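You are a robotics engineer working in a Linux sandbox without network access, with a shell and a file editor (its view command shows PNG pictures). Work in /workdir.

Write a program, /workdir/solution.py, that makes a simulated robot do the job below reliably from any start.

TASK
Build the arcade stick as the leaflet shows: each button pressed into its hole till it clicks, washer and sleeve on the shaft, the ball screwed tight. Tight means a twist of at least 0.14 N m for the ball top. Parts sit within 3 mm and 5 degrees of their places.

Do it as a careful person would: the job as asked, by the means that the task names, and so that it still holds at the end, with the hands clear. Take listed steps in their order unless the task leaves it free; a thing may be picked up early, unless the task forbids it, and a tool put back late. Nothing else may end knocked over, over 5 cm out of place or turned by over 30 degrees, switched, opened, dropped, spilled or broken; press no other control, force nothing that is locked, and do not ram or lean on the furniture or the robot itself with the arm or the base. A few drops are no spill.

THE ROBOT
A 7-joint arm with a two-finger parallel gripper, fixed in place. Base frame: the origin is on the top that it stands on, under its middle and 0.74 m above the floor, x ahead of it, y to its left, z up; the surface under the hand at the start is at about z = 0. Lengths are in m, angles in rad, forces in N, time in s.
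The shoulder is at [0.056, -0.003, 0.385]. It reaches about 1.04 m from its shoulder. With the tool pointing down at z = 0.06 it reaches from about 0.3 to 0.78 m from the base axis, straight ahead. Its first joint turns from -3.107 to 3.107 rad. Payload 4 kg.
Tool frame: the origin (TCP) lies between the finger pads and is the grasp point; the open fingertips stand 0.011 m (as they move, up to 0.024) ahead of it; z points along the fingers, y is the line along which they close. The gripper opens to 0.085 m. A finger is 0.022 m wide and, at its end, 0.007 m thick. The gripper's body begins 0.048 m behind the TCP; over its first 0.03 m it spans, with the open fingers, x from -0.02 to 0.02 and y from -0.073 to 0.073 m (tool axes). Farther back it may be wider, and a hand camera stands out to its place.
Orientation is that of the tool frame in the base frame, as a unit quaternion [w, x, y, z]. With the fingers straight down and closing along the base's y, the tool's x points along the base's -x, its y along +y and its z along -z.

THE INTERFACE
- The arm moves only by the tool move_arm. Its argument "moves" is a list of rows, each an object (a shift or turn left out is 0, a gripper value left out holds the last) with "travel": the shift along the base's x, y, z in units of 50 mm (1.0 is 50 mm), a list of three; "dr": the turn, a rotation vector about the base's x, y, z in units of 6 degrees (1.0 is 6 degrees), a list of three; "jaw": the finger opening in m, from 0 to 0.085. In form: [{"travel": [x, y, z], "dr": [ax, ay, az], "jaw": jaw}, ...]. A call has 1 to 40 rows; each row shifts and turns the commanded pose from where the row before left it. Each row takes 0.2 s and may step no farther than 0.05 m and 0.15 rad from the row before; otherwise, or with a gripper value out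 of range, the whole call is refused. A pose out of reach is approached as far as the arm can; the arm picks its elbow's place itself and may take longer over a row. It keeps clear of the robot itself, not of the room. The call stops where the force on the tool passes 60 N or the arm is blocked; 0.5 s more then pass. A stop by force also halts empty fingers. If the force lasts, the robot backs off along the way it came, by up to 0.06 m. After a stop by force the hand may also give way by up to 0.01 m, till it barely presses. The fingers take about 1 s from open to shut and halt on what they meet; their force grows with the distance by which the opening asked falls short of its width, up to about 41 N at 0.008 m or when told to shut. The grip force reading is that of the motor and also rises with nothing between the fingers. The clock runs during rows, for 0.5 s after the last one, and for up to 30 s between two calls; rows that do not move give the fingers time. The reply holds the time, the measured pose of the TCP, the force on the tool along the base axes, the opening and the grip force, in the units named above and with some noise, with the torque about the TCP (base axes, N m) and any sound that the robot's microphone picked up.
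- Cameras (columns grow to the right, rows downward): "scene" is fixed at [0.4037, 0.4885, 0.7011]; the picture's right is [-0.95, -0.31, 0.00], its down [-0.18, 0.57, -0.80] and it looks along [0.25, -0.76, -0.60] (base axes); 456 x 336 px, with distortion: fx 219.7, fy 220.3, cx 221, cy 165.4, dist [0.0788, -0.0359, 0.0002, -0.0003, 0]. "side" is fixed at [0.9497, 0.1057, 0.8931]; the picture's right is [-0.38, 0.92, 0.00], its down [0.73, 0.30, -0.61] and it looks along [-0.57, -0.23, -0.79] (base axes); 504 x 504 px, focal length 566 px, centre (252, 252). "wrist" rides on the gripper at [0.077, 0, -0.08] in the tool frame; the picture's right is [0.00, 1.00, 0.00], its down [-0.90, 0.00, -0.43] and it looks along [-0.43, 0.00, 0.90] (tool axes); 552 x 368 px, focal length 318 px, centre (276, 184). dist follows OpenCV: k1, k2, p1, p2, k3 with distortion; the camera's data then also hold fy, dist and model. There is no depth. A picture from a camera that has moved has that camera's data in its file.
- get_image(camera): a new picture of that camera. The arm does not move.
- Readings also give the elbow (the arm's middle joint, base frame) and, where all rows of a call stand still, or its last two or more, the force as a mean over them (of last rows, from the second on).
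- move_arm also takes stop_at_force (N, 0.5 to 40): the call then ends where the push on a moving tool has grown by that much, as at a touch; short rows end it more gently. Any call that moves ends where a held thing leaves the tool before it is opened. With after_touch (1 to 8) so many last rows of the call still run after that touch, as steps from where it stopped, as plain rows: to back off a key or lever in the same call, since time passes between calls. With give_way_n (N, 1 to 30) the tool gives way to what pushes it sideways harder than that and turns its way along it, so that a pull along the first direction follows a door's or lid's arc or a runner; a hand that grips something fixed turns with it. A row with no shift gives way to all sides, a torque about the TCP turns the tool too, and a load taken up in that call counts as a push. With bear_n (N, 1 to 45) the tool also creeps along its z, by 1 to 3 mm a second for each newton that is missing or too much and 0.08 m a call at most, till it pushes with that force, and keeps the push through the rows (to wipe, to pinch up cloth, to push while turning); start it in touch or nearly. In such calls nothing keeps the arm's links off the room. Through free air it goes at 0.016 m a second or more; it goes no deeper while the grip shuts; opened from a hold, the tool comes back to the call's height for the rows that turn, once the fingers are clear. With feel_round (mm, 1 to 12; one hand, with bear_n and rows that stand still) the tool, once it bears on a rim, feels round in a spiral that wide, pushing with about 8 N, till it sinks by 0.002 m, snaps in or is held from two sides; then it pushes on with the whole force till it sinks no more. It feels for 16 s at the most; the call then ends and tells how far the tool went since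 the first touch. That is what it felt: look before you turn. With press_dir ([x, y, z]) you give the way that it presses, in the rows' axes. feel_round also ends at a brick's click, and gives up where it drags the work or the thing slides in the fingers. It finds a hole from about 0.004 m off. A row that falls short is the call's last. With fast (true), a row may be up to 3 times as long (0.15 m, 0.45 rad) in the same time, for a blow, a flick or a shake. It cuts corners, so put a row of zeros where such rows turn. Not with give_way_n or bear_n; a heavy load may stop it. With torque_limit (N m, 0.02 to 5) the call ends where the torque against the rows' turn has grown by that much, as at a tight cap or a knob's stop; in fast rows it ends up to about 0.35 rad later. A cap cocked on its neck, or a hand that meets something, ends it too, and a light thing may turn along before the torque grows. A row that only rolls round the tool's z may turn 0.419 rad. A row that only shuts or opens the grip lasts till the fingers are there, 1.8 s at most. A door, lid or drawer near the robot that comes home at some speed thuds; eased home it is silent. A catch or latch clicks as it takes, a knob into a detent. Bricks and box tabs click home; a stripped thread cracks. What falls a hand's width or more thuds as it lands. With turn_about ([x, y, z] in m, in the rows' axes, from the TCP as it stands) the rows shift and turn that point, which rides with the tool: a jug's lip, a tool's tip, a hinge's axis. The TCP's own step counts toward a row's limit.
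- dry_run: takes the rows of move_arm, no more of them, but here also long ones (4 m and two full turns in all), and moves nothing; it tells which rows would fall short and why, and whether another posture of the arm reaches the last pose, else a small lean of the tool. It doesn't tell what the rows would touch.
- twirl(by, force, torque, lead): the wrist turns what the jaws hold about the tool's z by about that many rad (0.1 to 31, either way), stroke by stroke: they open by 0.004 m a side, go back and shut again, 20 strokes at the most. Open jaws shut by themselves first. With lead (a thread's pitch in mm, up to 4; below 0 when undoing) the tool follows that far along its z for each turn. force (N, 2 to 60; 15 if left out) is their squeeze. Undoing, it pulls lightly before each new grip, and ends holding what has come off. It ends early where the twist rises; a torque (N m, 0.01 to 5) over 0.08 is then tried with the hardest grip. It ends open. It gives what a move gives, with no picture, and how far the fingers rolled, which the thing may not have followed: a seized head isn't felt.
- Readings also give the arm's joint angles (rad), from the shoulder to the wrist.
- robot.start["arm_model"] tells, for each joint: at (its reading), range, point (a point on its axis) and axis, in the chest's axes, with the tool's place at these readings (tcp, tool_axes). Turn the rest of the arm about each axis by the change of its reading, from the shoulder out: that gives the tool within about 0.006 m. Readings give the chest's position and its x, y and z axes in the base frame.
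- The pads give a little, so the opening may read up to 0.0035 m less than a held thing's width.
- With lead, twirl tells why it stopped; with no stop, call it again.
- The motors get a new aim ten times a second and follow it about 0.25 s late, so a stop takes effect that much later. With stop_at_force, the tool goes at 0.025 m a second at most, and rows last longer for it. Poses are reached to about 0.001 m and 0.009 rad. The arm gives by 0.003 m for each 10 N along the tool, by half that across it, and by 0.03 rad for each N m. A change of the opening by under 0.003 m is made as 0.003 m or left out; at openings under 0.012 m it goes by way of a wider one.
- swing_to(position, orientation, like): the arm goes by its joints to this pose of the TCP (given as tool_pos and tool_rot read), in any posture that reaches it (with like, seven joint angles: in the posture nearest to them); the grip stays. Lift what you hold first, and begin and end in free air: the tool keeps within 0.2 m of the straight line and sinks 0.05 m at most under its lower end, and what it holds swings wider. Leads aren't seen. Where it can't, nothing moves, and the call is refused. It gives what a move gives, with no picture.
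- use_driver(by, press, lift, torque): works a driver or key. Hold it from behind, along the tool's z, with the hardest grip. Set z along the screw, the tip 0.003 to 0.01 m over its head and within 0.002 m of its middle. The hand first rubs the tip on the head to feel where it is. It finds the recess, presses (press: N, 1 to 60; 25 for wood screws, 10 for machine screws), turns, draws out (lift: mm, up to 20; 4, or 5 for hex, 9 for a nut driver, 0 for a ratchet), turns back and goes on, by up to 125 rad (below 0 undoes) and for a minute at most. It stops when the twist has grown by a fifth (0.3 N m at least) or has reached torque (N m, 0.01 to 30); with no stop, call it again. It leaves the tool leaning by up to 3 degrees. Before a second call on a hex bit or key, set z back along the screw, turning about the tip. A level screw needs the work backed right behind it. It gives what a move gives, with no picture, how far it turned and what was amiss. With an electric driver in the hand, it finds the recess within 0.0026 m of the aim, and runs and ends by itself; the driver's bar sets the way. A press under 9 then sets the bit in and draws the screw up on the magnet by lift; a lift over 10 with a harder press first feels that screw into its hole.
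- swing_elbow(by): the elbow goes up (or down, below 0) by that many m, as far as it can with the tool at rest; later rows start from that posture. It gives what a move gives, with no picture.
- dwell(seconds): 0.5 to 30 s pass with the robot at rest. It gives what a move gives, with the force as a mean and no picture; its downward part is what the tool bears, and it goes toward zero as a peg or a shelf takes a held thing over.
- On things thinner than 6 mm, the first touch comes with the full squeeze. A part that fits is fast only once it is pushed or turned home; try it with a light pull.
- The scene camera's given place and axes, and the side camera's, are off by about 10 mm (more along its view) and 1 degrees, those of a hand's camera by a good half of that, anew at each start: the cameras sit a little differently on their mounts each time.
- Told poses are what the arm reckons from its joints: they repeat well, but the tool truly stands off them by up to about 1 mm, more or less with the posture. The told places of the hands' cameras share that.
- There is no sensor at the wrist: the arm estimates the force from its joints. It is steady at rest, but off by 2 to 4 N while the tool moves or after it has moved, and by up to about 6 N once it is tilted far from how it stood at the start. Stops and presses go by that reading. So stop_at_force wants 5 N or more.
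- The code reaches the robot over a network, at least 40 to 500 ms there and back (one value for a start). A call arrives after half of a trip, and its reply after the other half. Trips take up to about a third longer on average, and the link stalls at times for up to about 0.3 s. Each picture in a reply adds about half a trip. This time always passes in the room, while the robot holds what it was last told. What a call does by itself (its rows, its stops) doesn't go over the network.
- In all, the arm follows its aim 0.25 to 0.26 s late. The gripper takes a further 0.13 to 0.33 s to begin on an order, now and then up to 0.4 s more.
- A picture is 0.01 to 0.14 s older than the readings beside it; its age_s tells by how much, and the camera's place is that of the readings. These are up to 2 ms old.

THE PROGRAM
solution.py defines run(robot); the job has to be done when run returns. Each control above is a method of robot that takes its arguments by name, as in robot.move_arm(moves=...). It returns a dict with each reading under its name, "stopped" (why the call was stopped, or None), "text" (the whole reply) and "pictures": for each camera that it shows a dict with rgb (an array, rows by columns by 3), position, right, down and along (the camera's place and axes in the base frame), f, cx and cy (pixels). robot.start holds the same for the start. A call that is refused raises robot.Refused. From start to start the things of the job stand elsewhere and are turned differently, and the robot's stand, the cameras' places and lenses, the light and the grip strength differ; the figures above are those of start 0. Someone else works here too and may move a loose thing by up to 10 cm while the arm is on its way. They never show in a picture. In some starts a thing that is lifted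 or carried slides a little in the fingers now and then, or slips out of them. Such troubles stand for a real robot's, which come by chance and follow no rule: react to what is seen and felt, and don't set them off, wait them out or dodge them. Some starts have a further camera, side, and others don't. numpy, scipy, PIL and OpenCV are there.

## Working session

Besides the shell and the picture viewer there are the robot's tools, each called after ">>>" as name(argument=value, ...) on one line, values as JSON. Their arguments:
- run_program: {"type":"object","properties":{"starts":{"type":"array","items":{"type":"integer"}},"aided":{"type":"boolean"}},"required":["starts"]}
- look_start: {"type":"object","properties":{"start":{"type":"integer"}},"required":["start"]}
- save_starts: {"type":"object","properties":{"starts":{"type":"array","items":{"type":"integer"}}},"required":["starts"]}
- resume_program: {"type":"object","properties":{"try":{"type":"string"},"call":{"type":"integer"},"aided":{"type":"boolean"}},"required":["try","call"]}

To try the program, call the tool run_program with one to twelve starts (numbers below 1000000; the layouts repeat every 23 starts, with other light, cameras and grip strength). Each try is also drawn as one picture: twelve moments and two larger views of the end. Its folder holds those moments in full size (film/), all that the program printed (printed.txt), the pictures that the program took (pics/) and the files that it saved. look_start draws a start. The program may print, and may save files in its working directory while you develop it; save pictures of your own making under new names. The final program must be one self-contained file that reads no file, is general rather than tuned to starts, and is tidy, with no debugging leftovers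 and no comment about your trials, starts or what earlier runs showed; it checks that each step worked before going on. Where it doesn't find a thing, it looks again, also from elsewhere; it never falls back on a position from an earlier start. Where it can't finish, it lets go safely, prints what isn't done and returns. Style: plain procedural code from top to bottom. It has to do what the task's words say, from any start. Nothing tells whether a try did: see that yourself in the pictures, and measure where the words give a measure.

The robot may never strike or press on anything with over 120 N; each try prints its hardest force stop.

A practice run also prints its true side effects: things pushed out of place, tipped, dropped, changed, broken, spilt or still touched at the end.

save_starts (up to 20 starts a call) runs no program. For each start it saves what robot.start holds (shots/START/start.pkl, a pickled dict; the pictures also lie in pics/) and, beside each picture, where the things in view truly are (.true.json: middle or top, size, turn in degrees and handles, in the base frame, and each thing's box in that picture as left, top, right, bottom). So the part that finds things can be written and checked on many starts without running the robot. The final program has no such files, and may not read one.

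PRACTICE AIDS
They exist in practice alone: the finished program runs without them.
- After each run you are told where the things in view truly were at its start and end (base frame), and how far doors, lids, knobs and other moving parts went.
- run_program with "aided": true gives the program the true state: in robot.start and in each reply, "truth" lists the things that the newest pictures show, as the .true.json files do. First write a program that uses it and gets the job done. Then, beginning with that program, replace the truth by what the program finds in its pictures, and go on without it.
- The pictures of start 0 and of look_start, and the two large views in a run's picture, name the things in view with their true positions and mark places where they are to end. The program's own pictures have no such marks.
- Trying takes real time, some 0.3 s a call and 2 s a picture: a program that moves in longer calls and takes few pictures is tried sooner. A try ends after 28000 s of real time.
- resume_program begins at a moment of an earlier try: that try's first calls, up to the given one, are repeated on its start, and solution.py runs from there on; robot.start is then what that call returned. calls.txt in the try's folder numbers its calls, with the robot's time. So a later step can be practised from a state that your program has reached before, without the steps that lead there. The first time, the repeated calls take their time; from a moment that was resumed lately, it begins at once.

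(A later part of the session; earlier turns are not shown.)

View /workdir/view/f60.png

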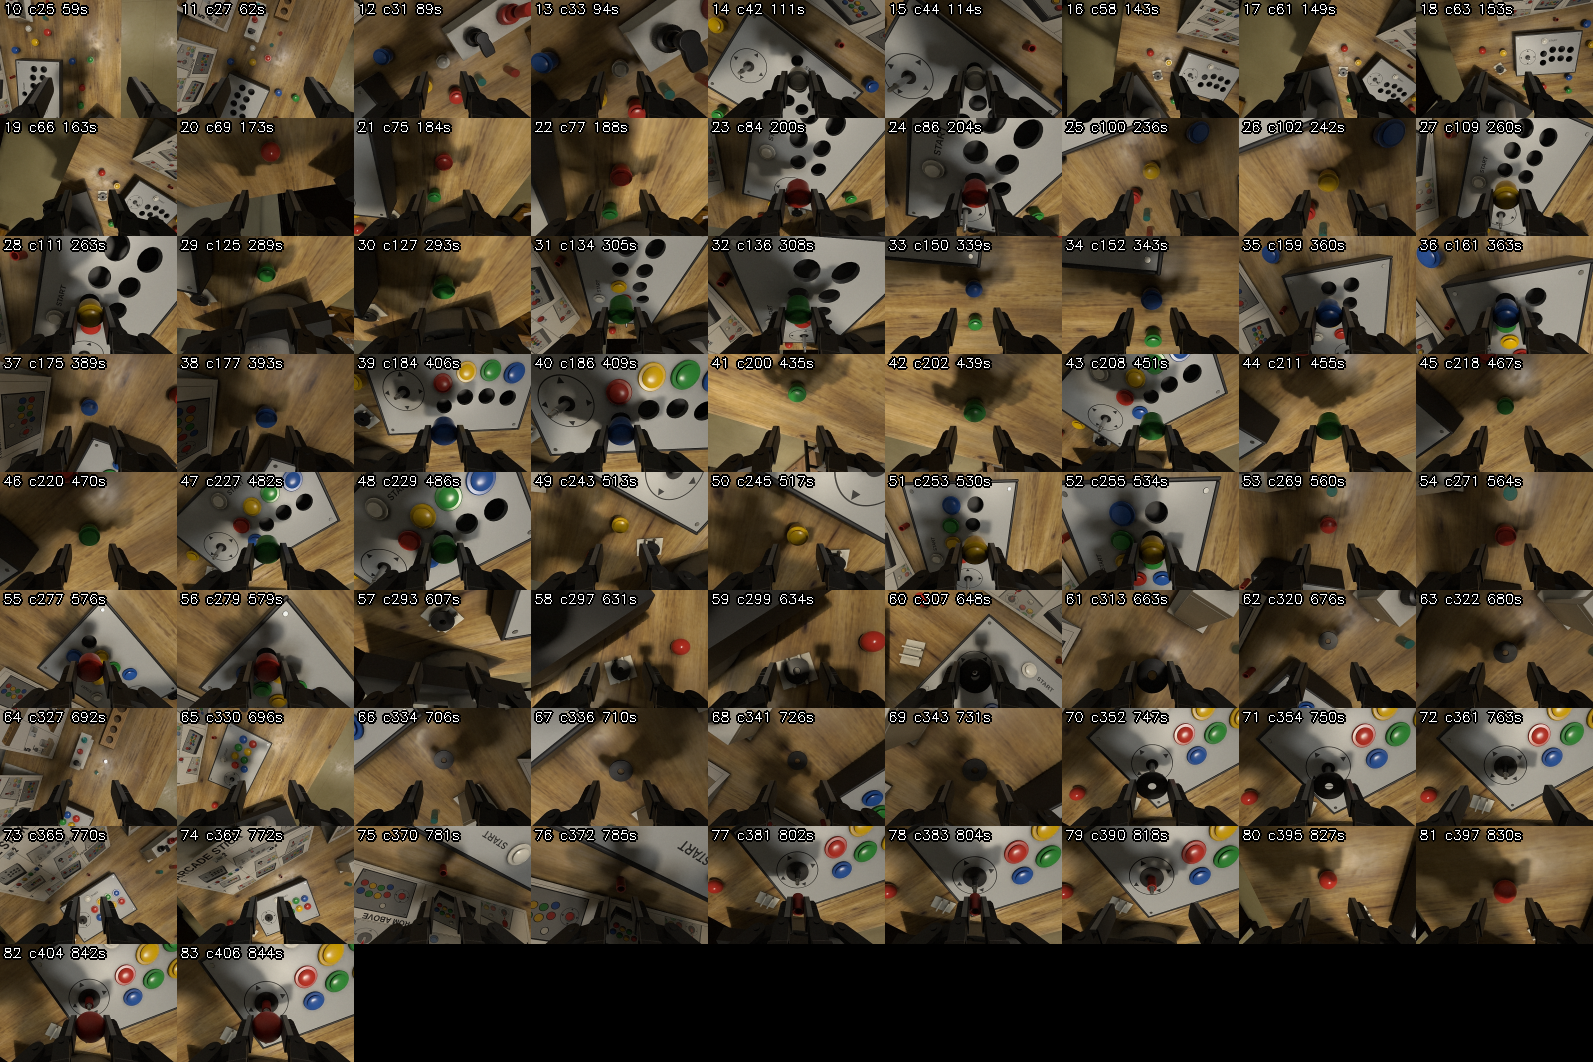

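View /workdir/view/f61.png

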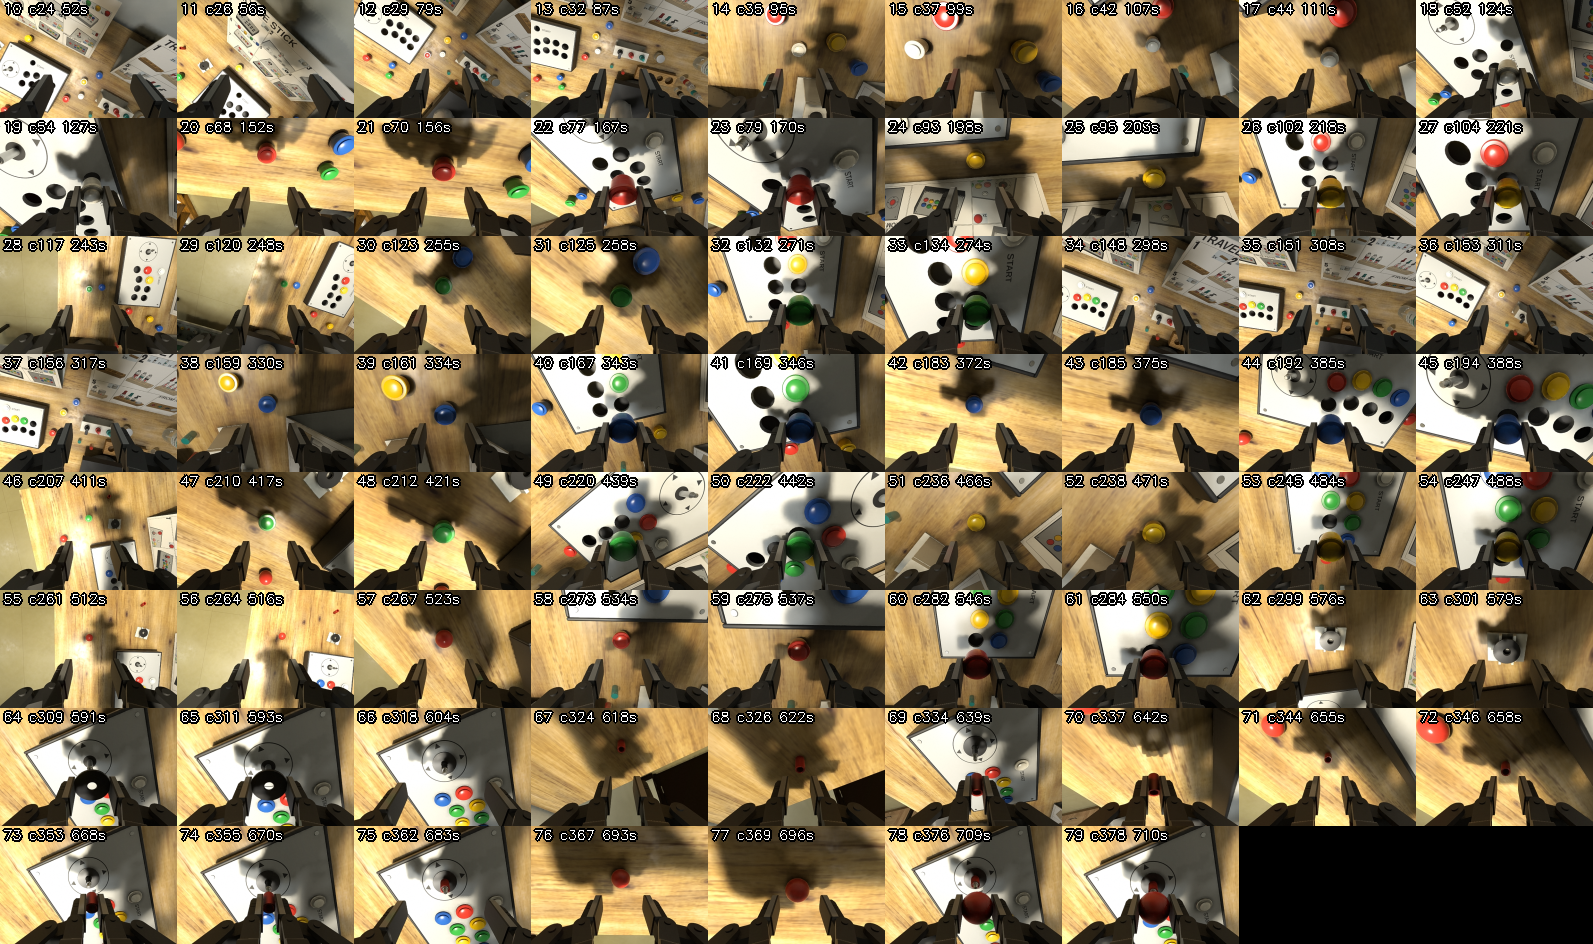

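View /workdir/view/f64.png

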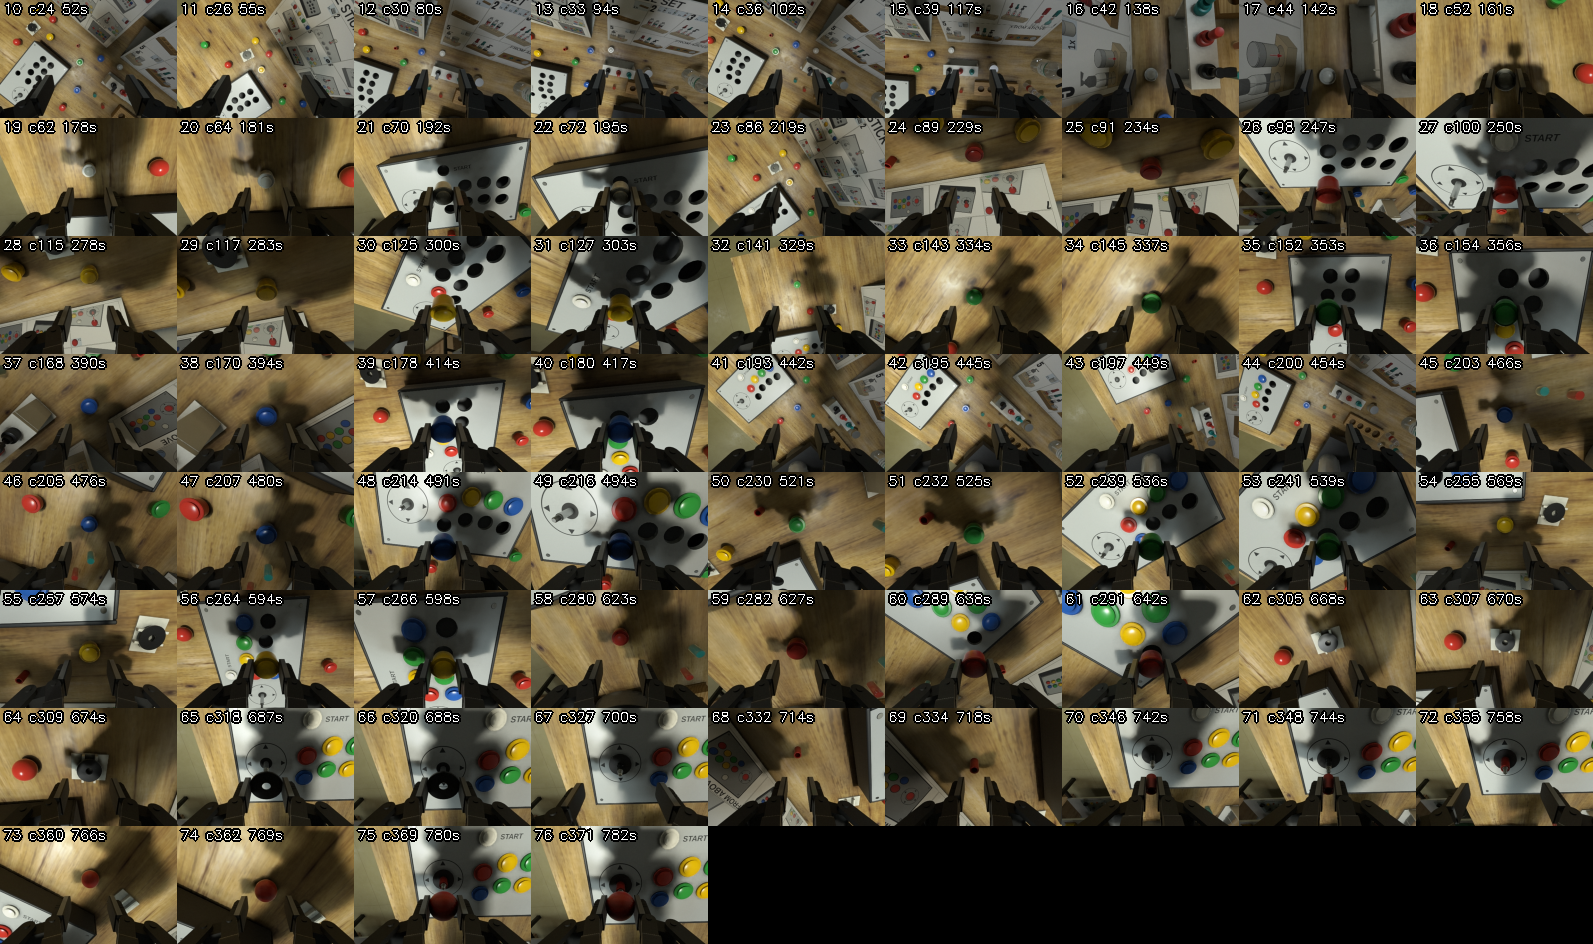

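View /workdir/view/f66.png

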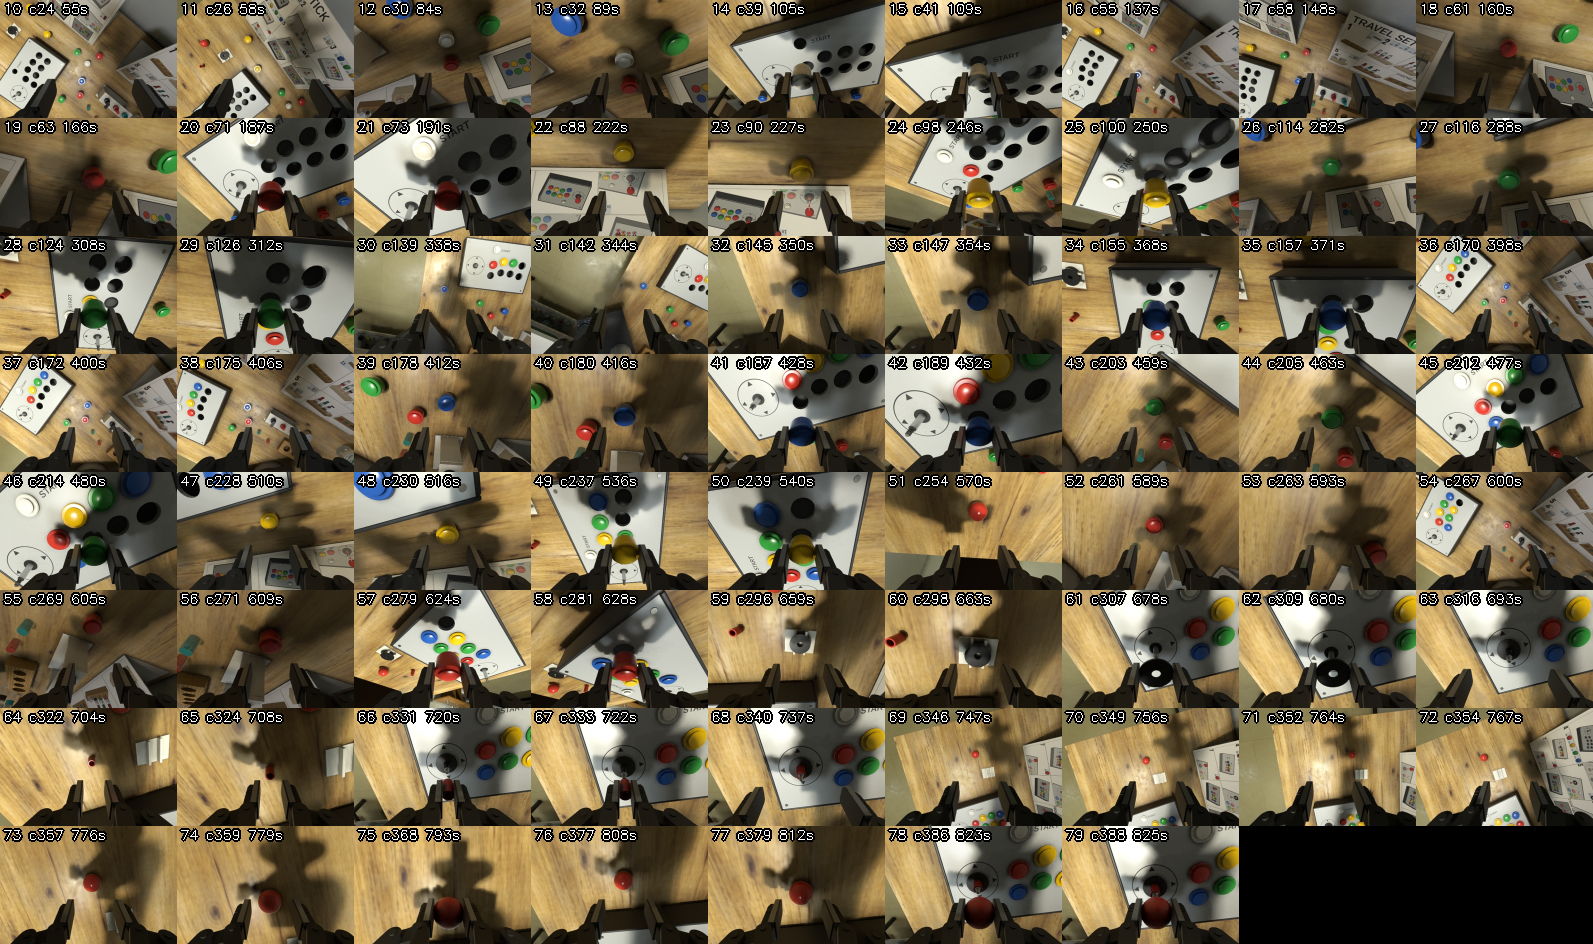

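View /workdir/view/f67_b.png

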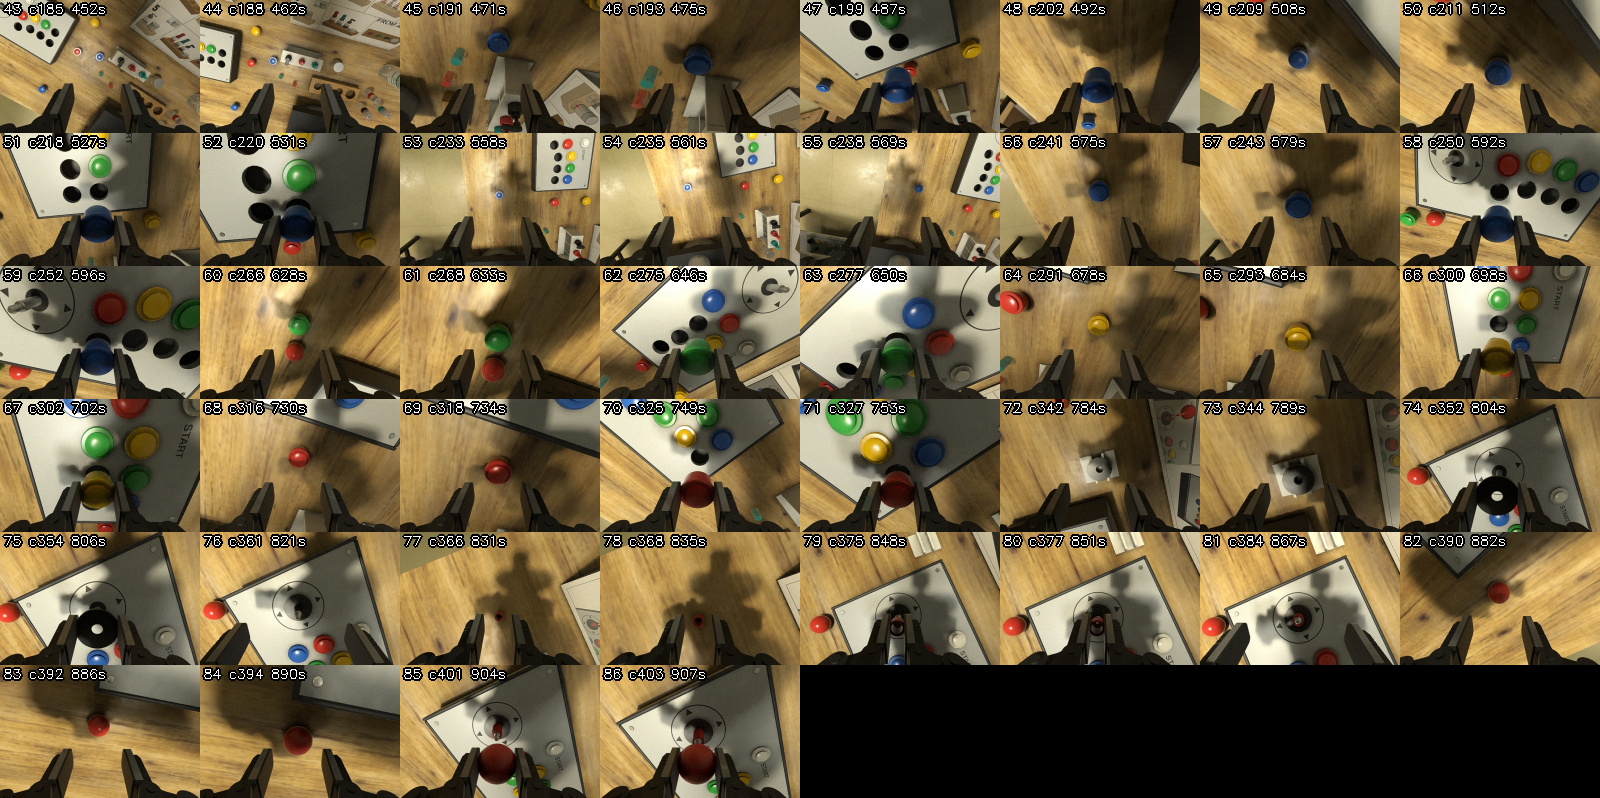

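View /workdir/view/f63a_65a.png

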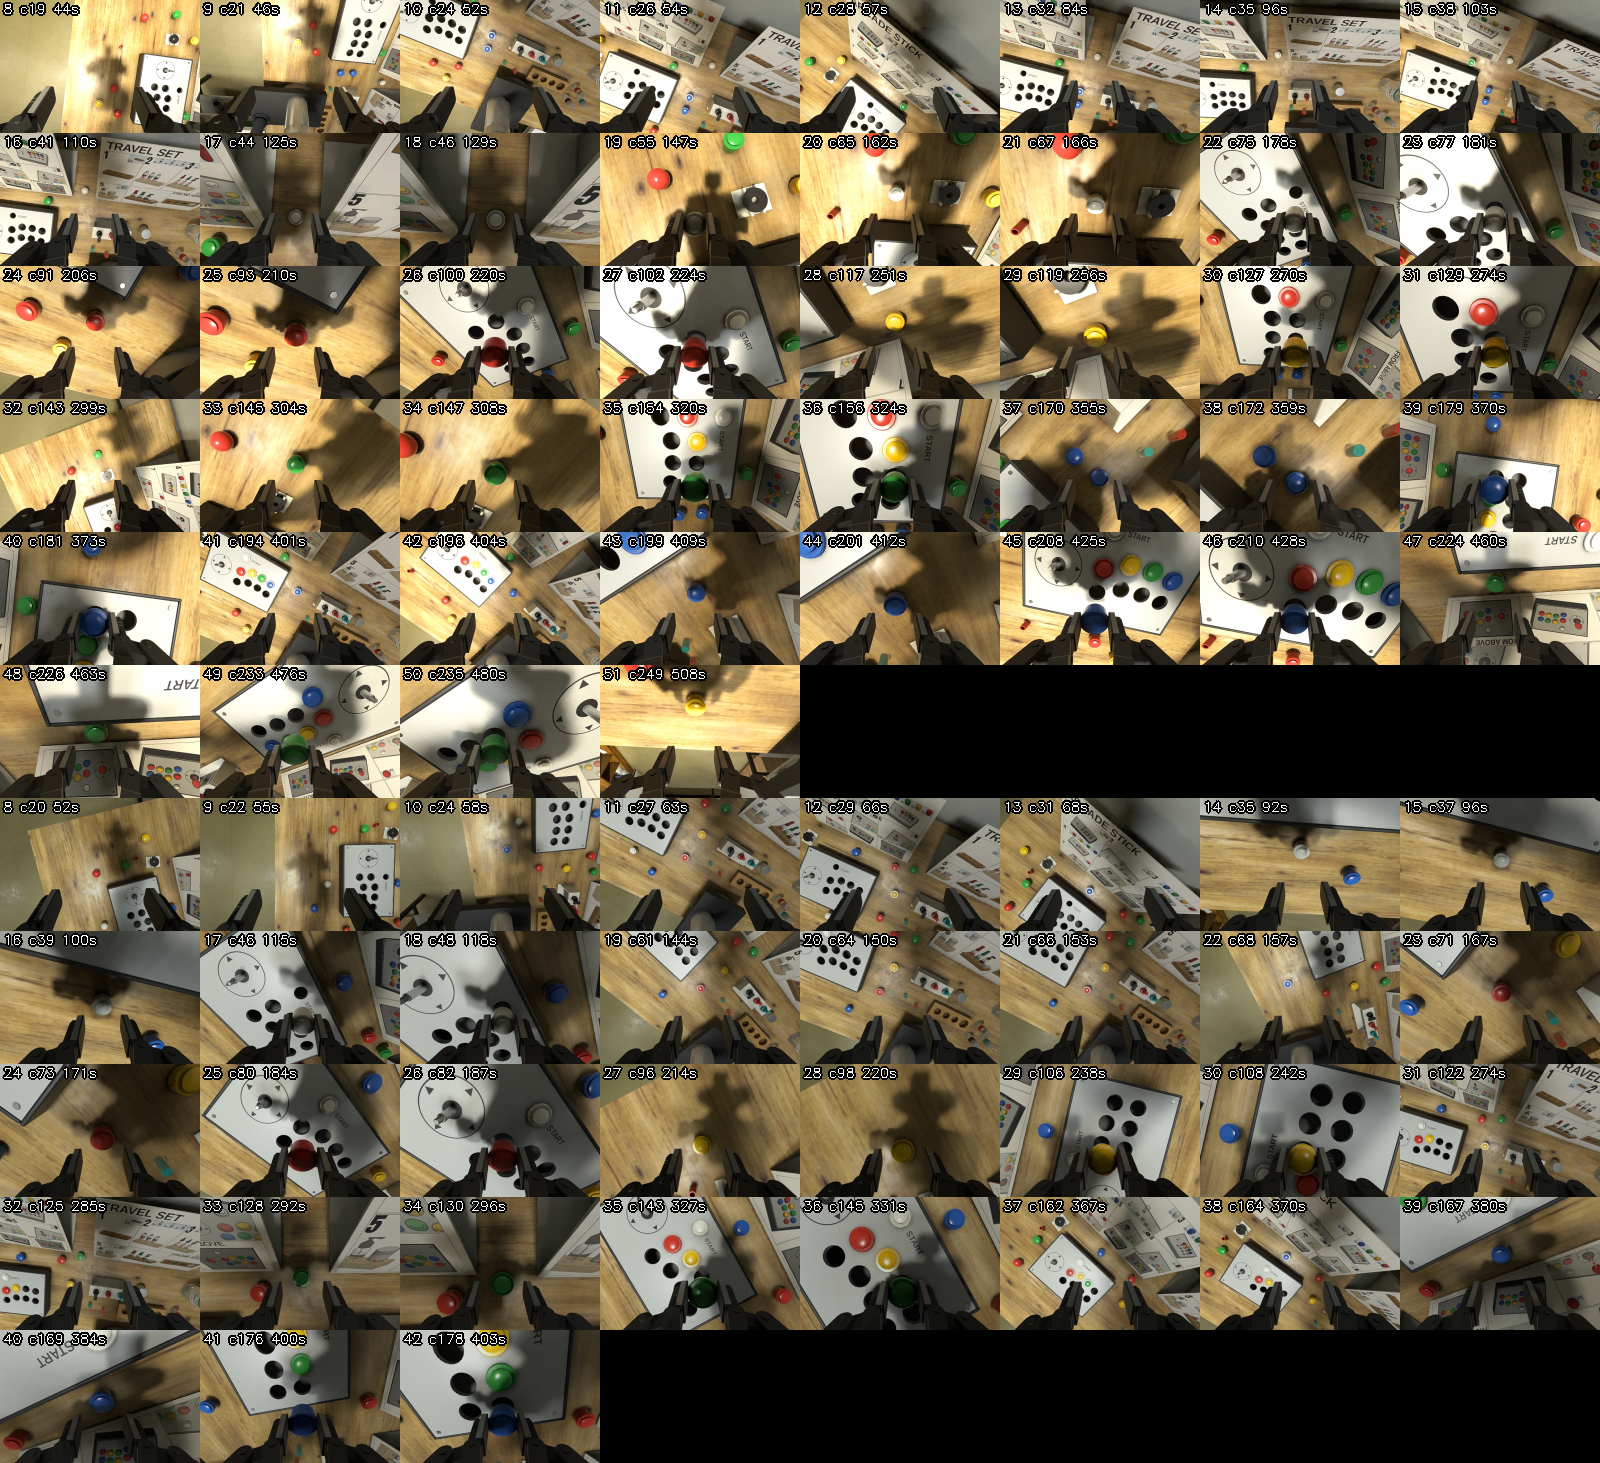

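View /workdir/view/f68.png

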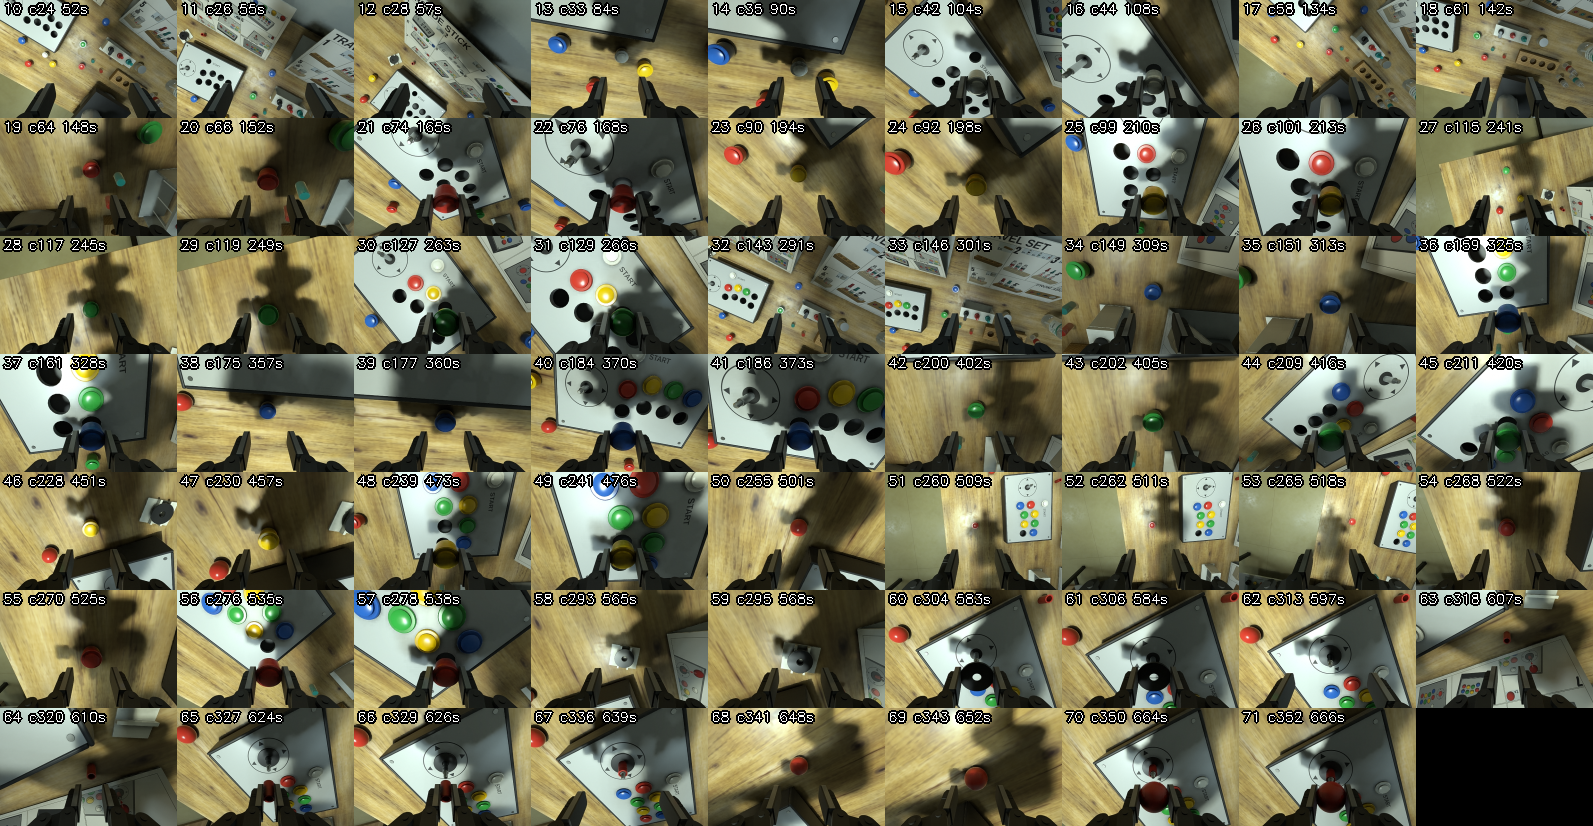

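View /workdir/view/f59.png

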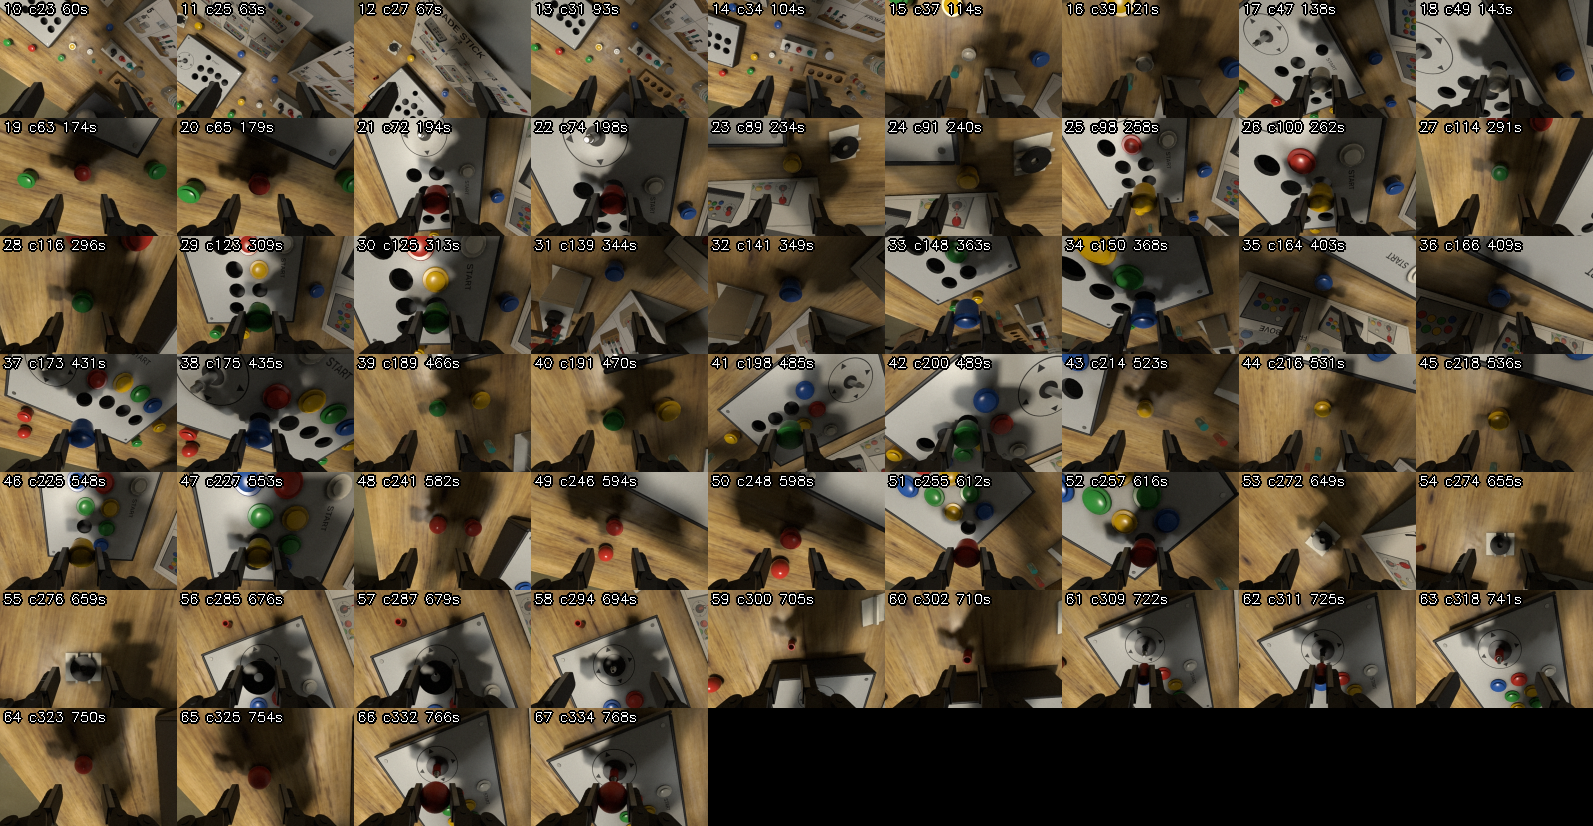

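View /workdir/view/f62.png

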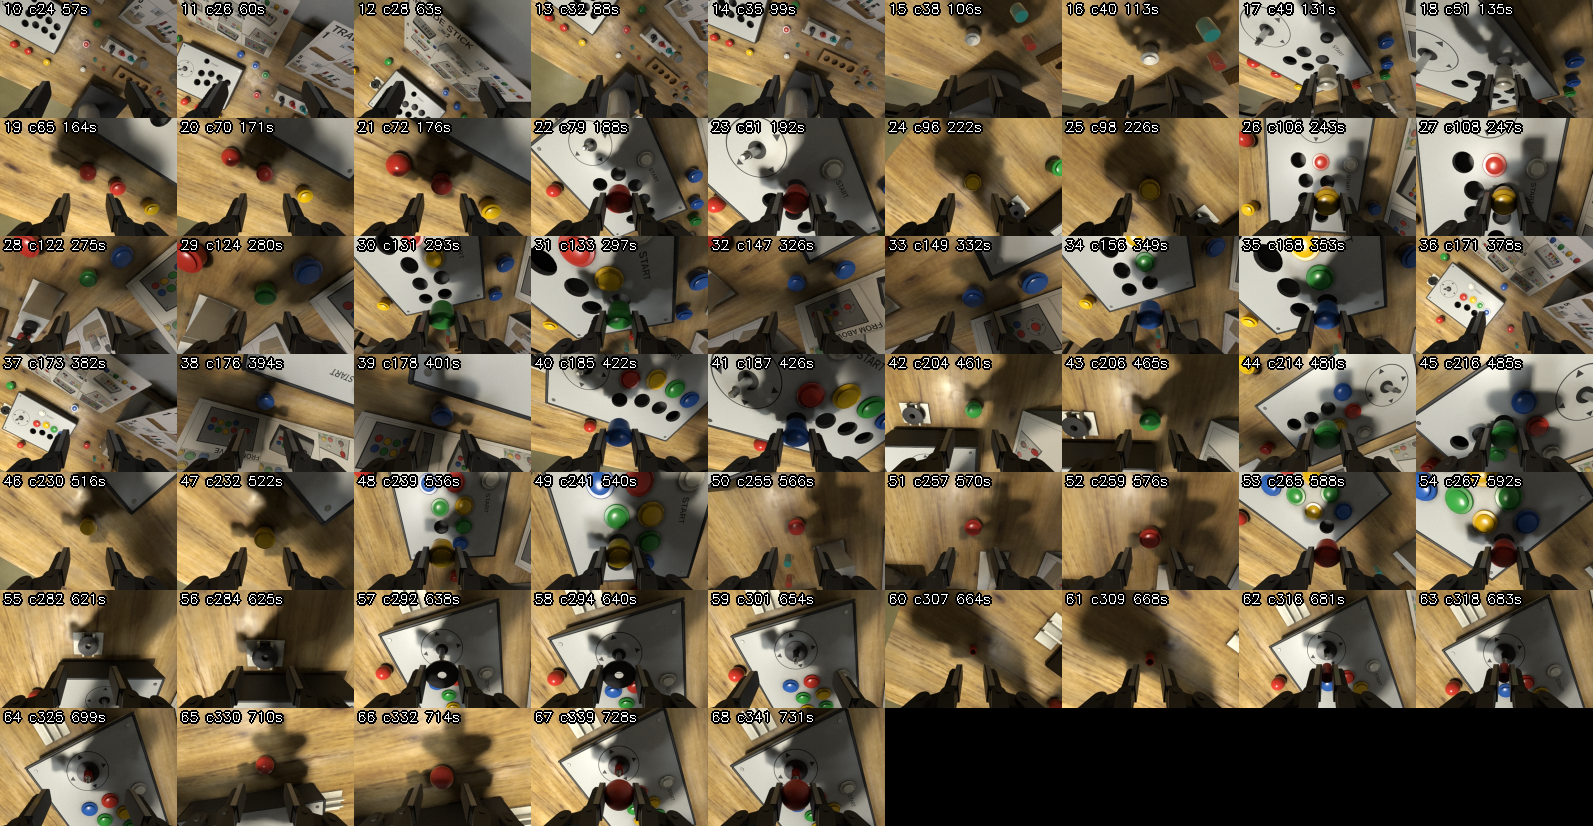

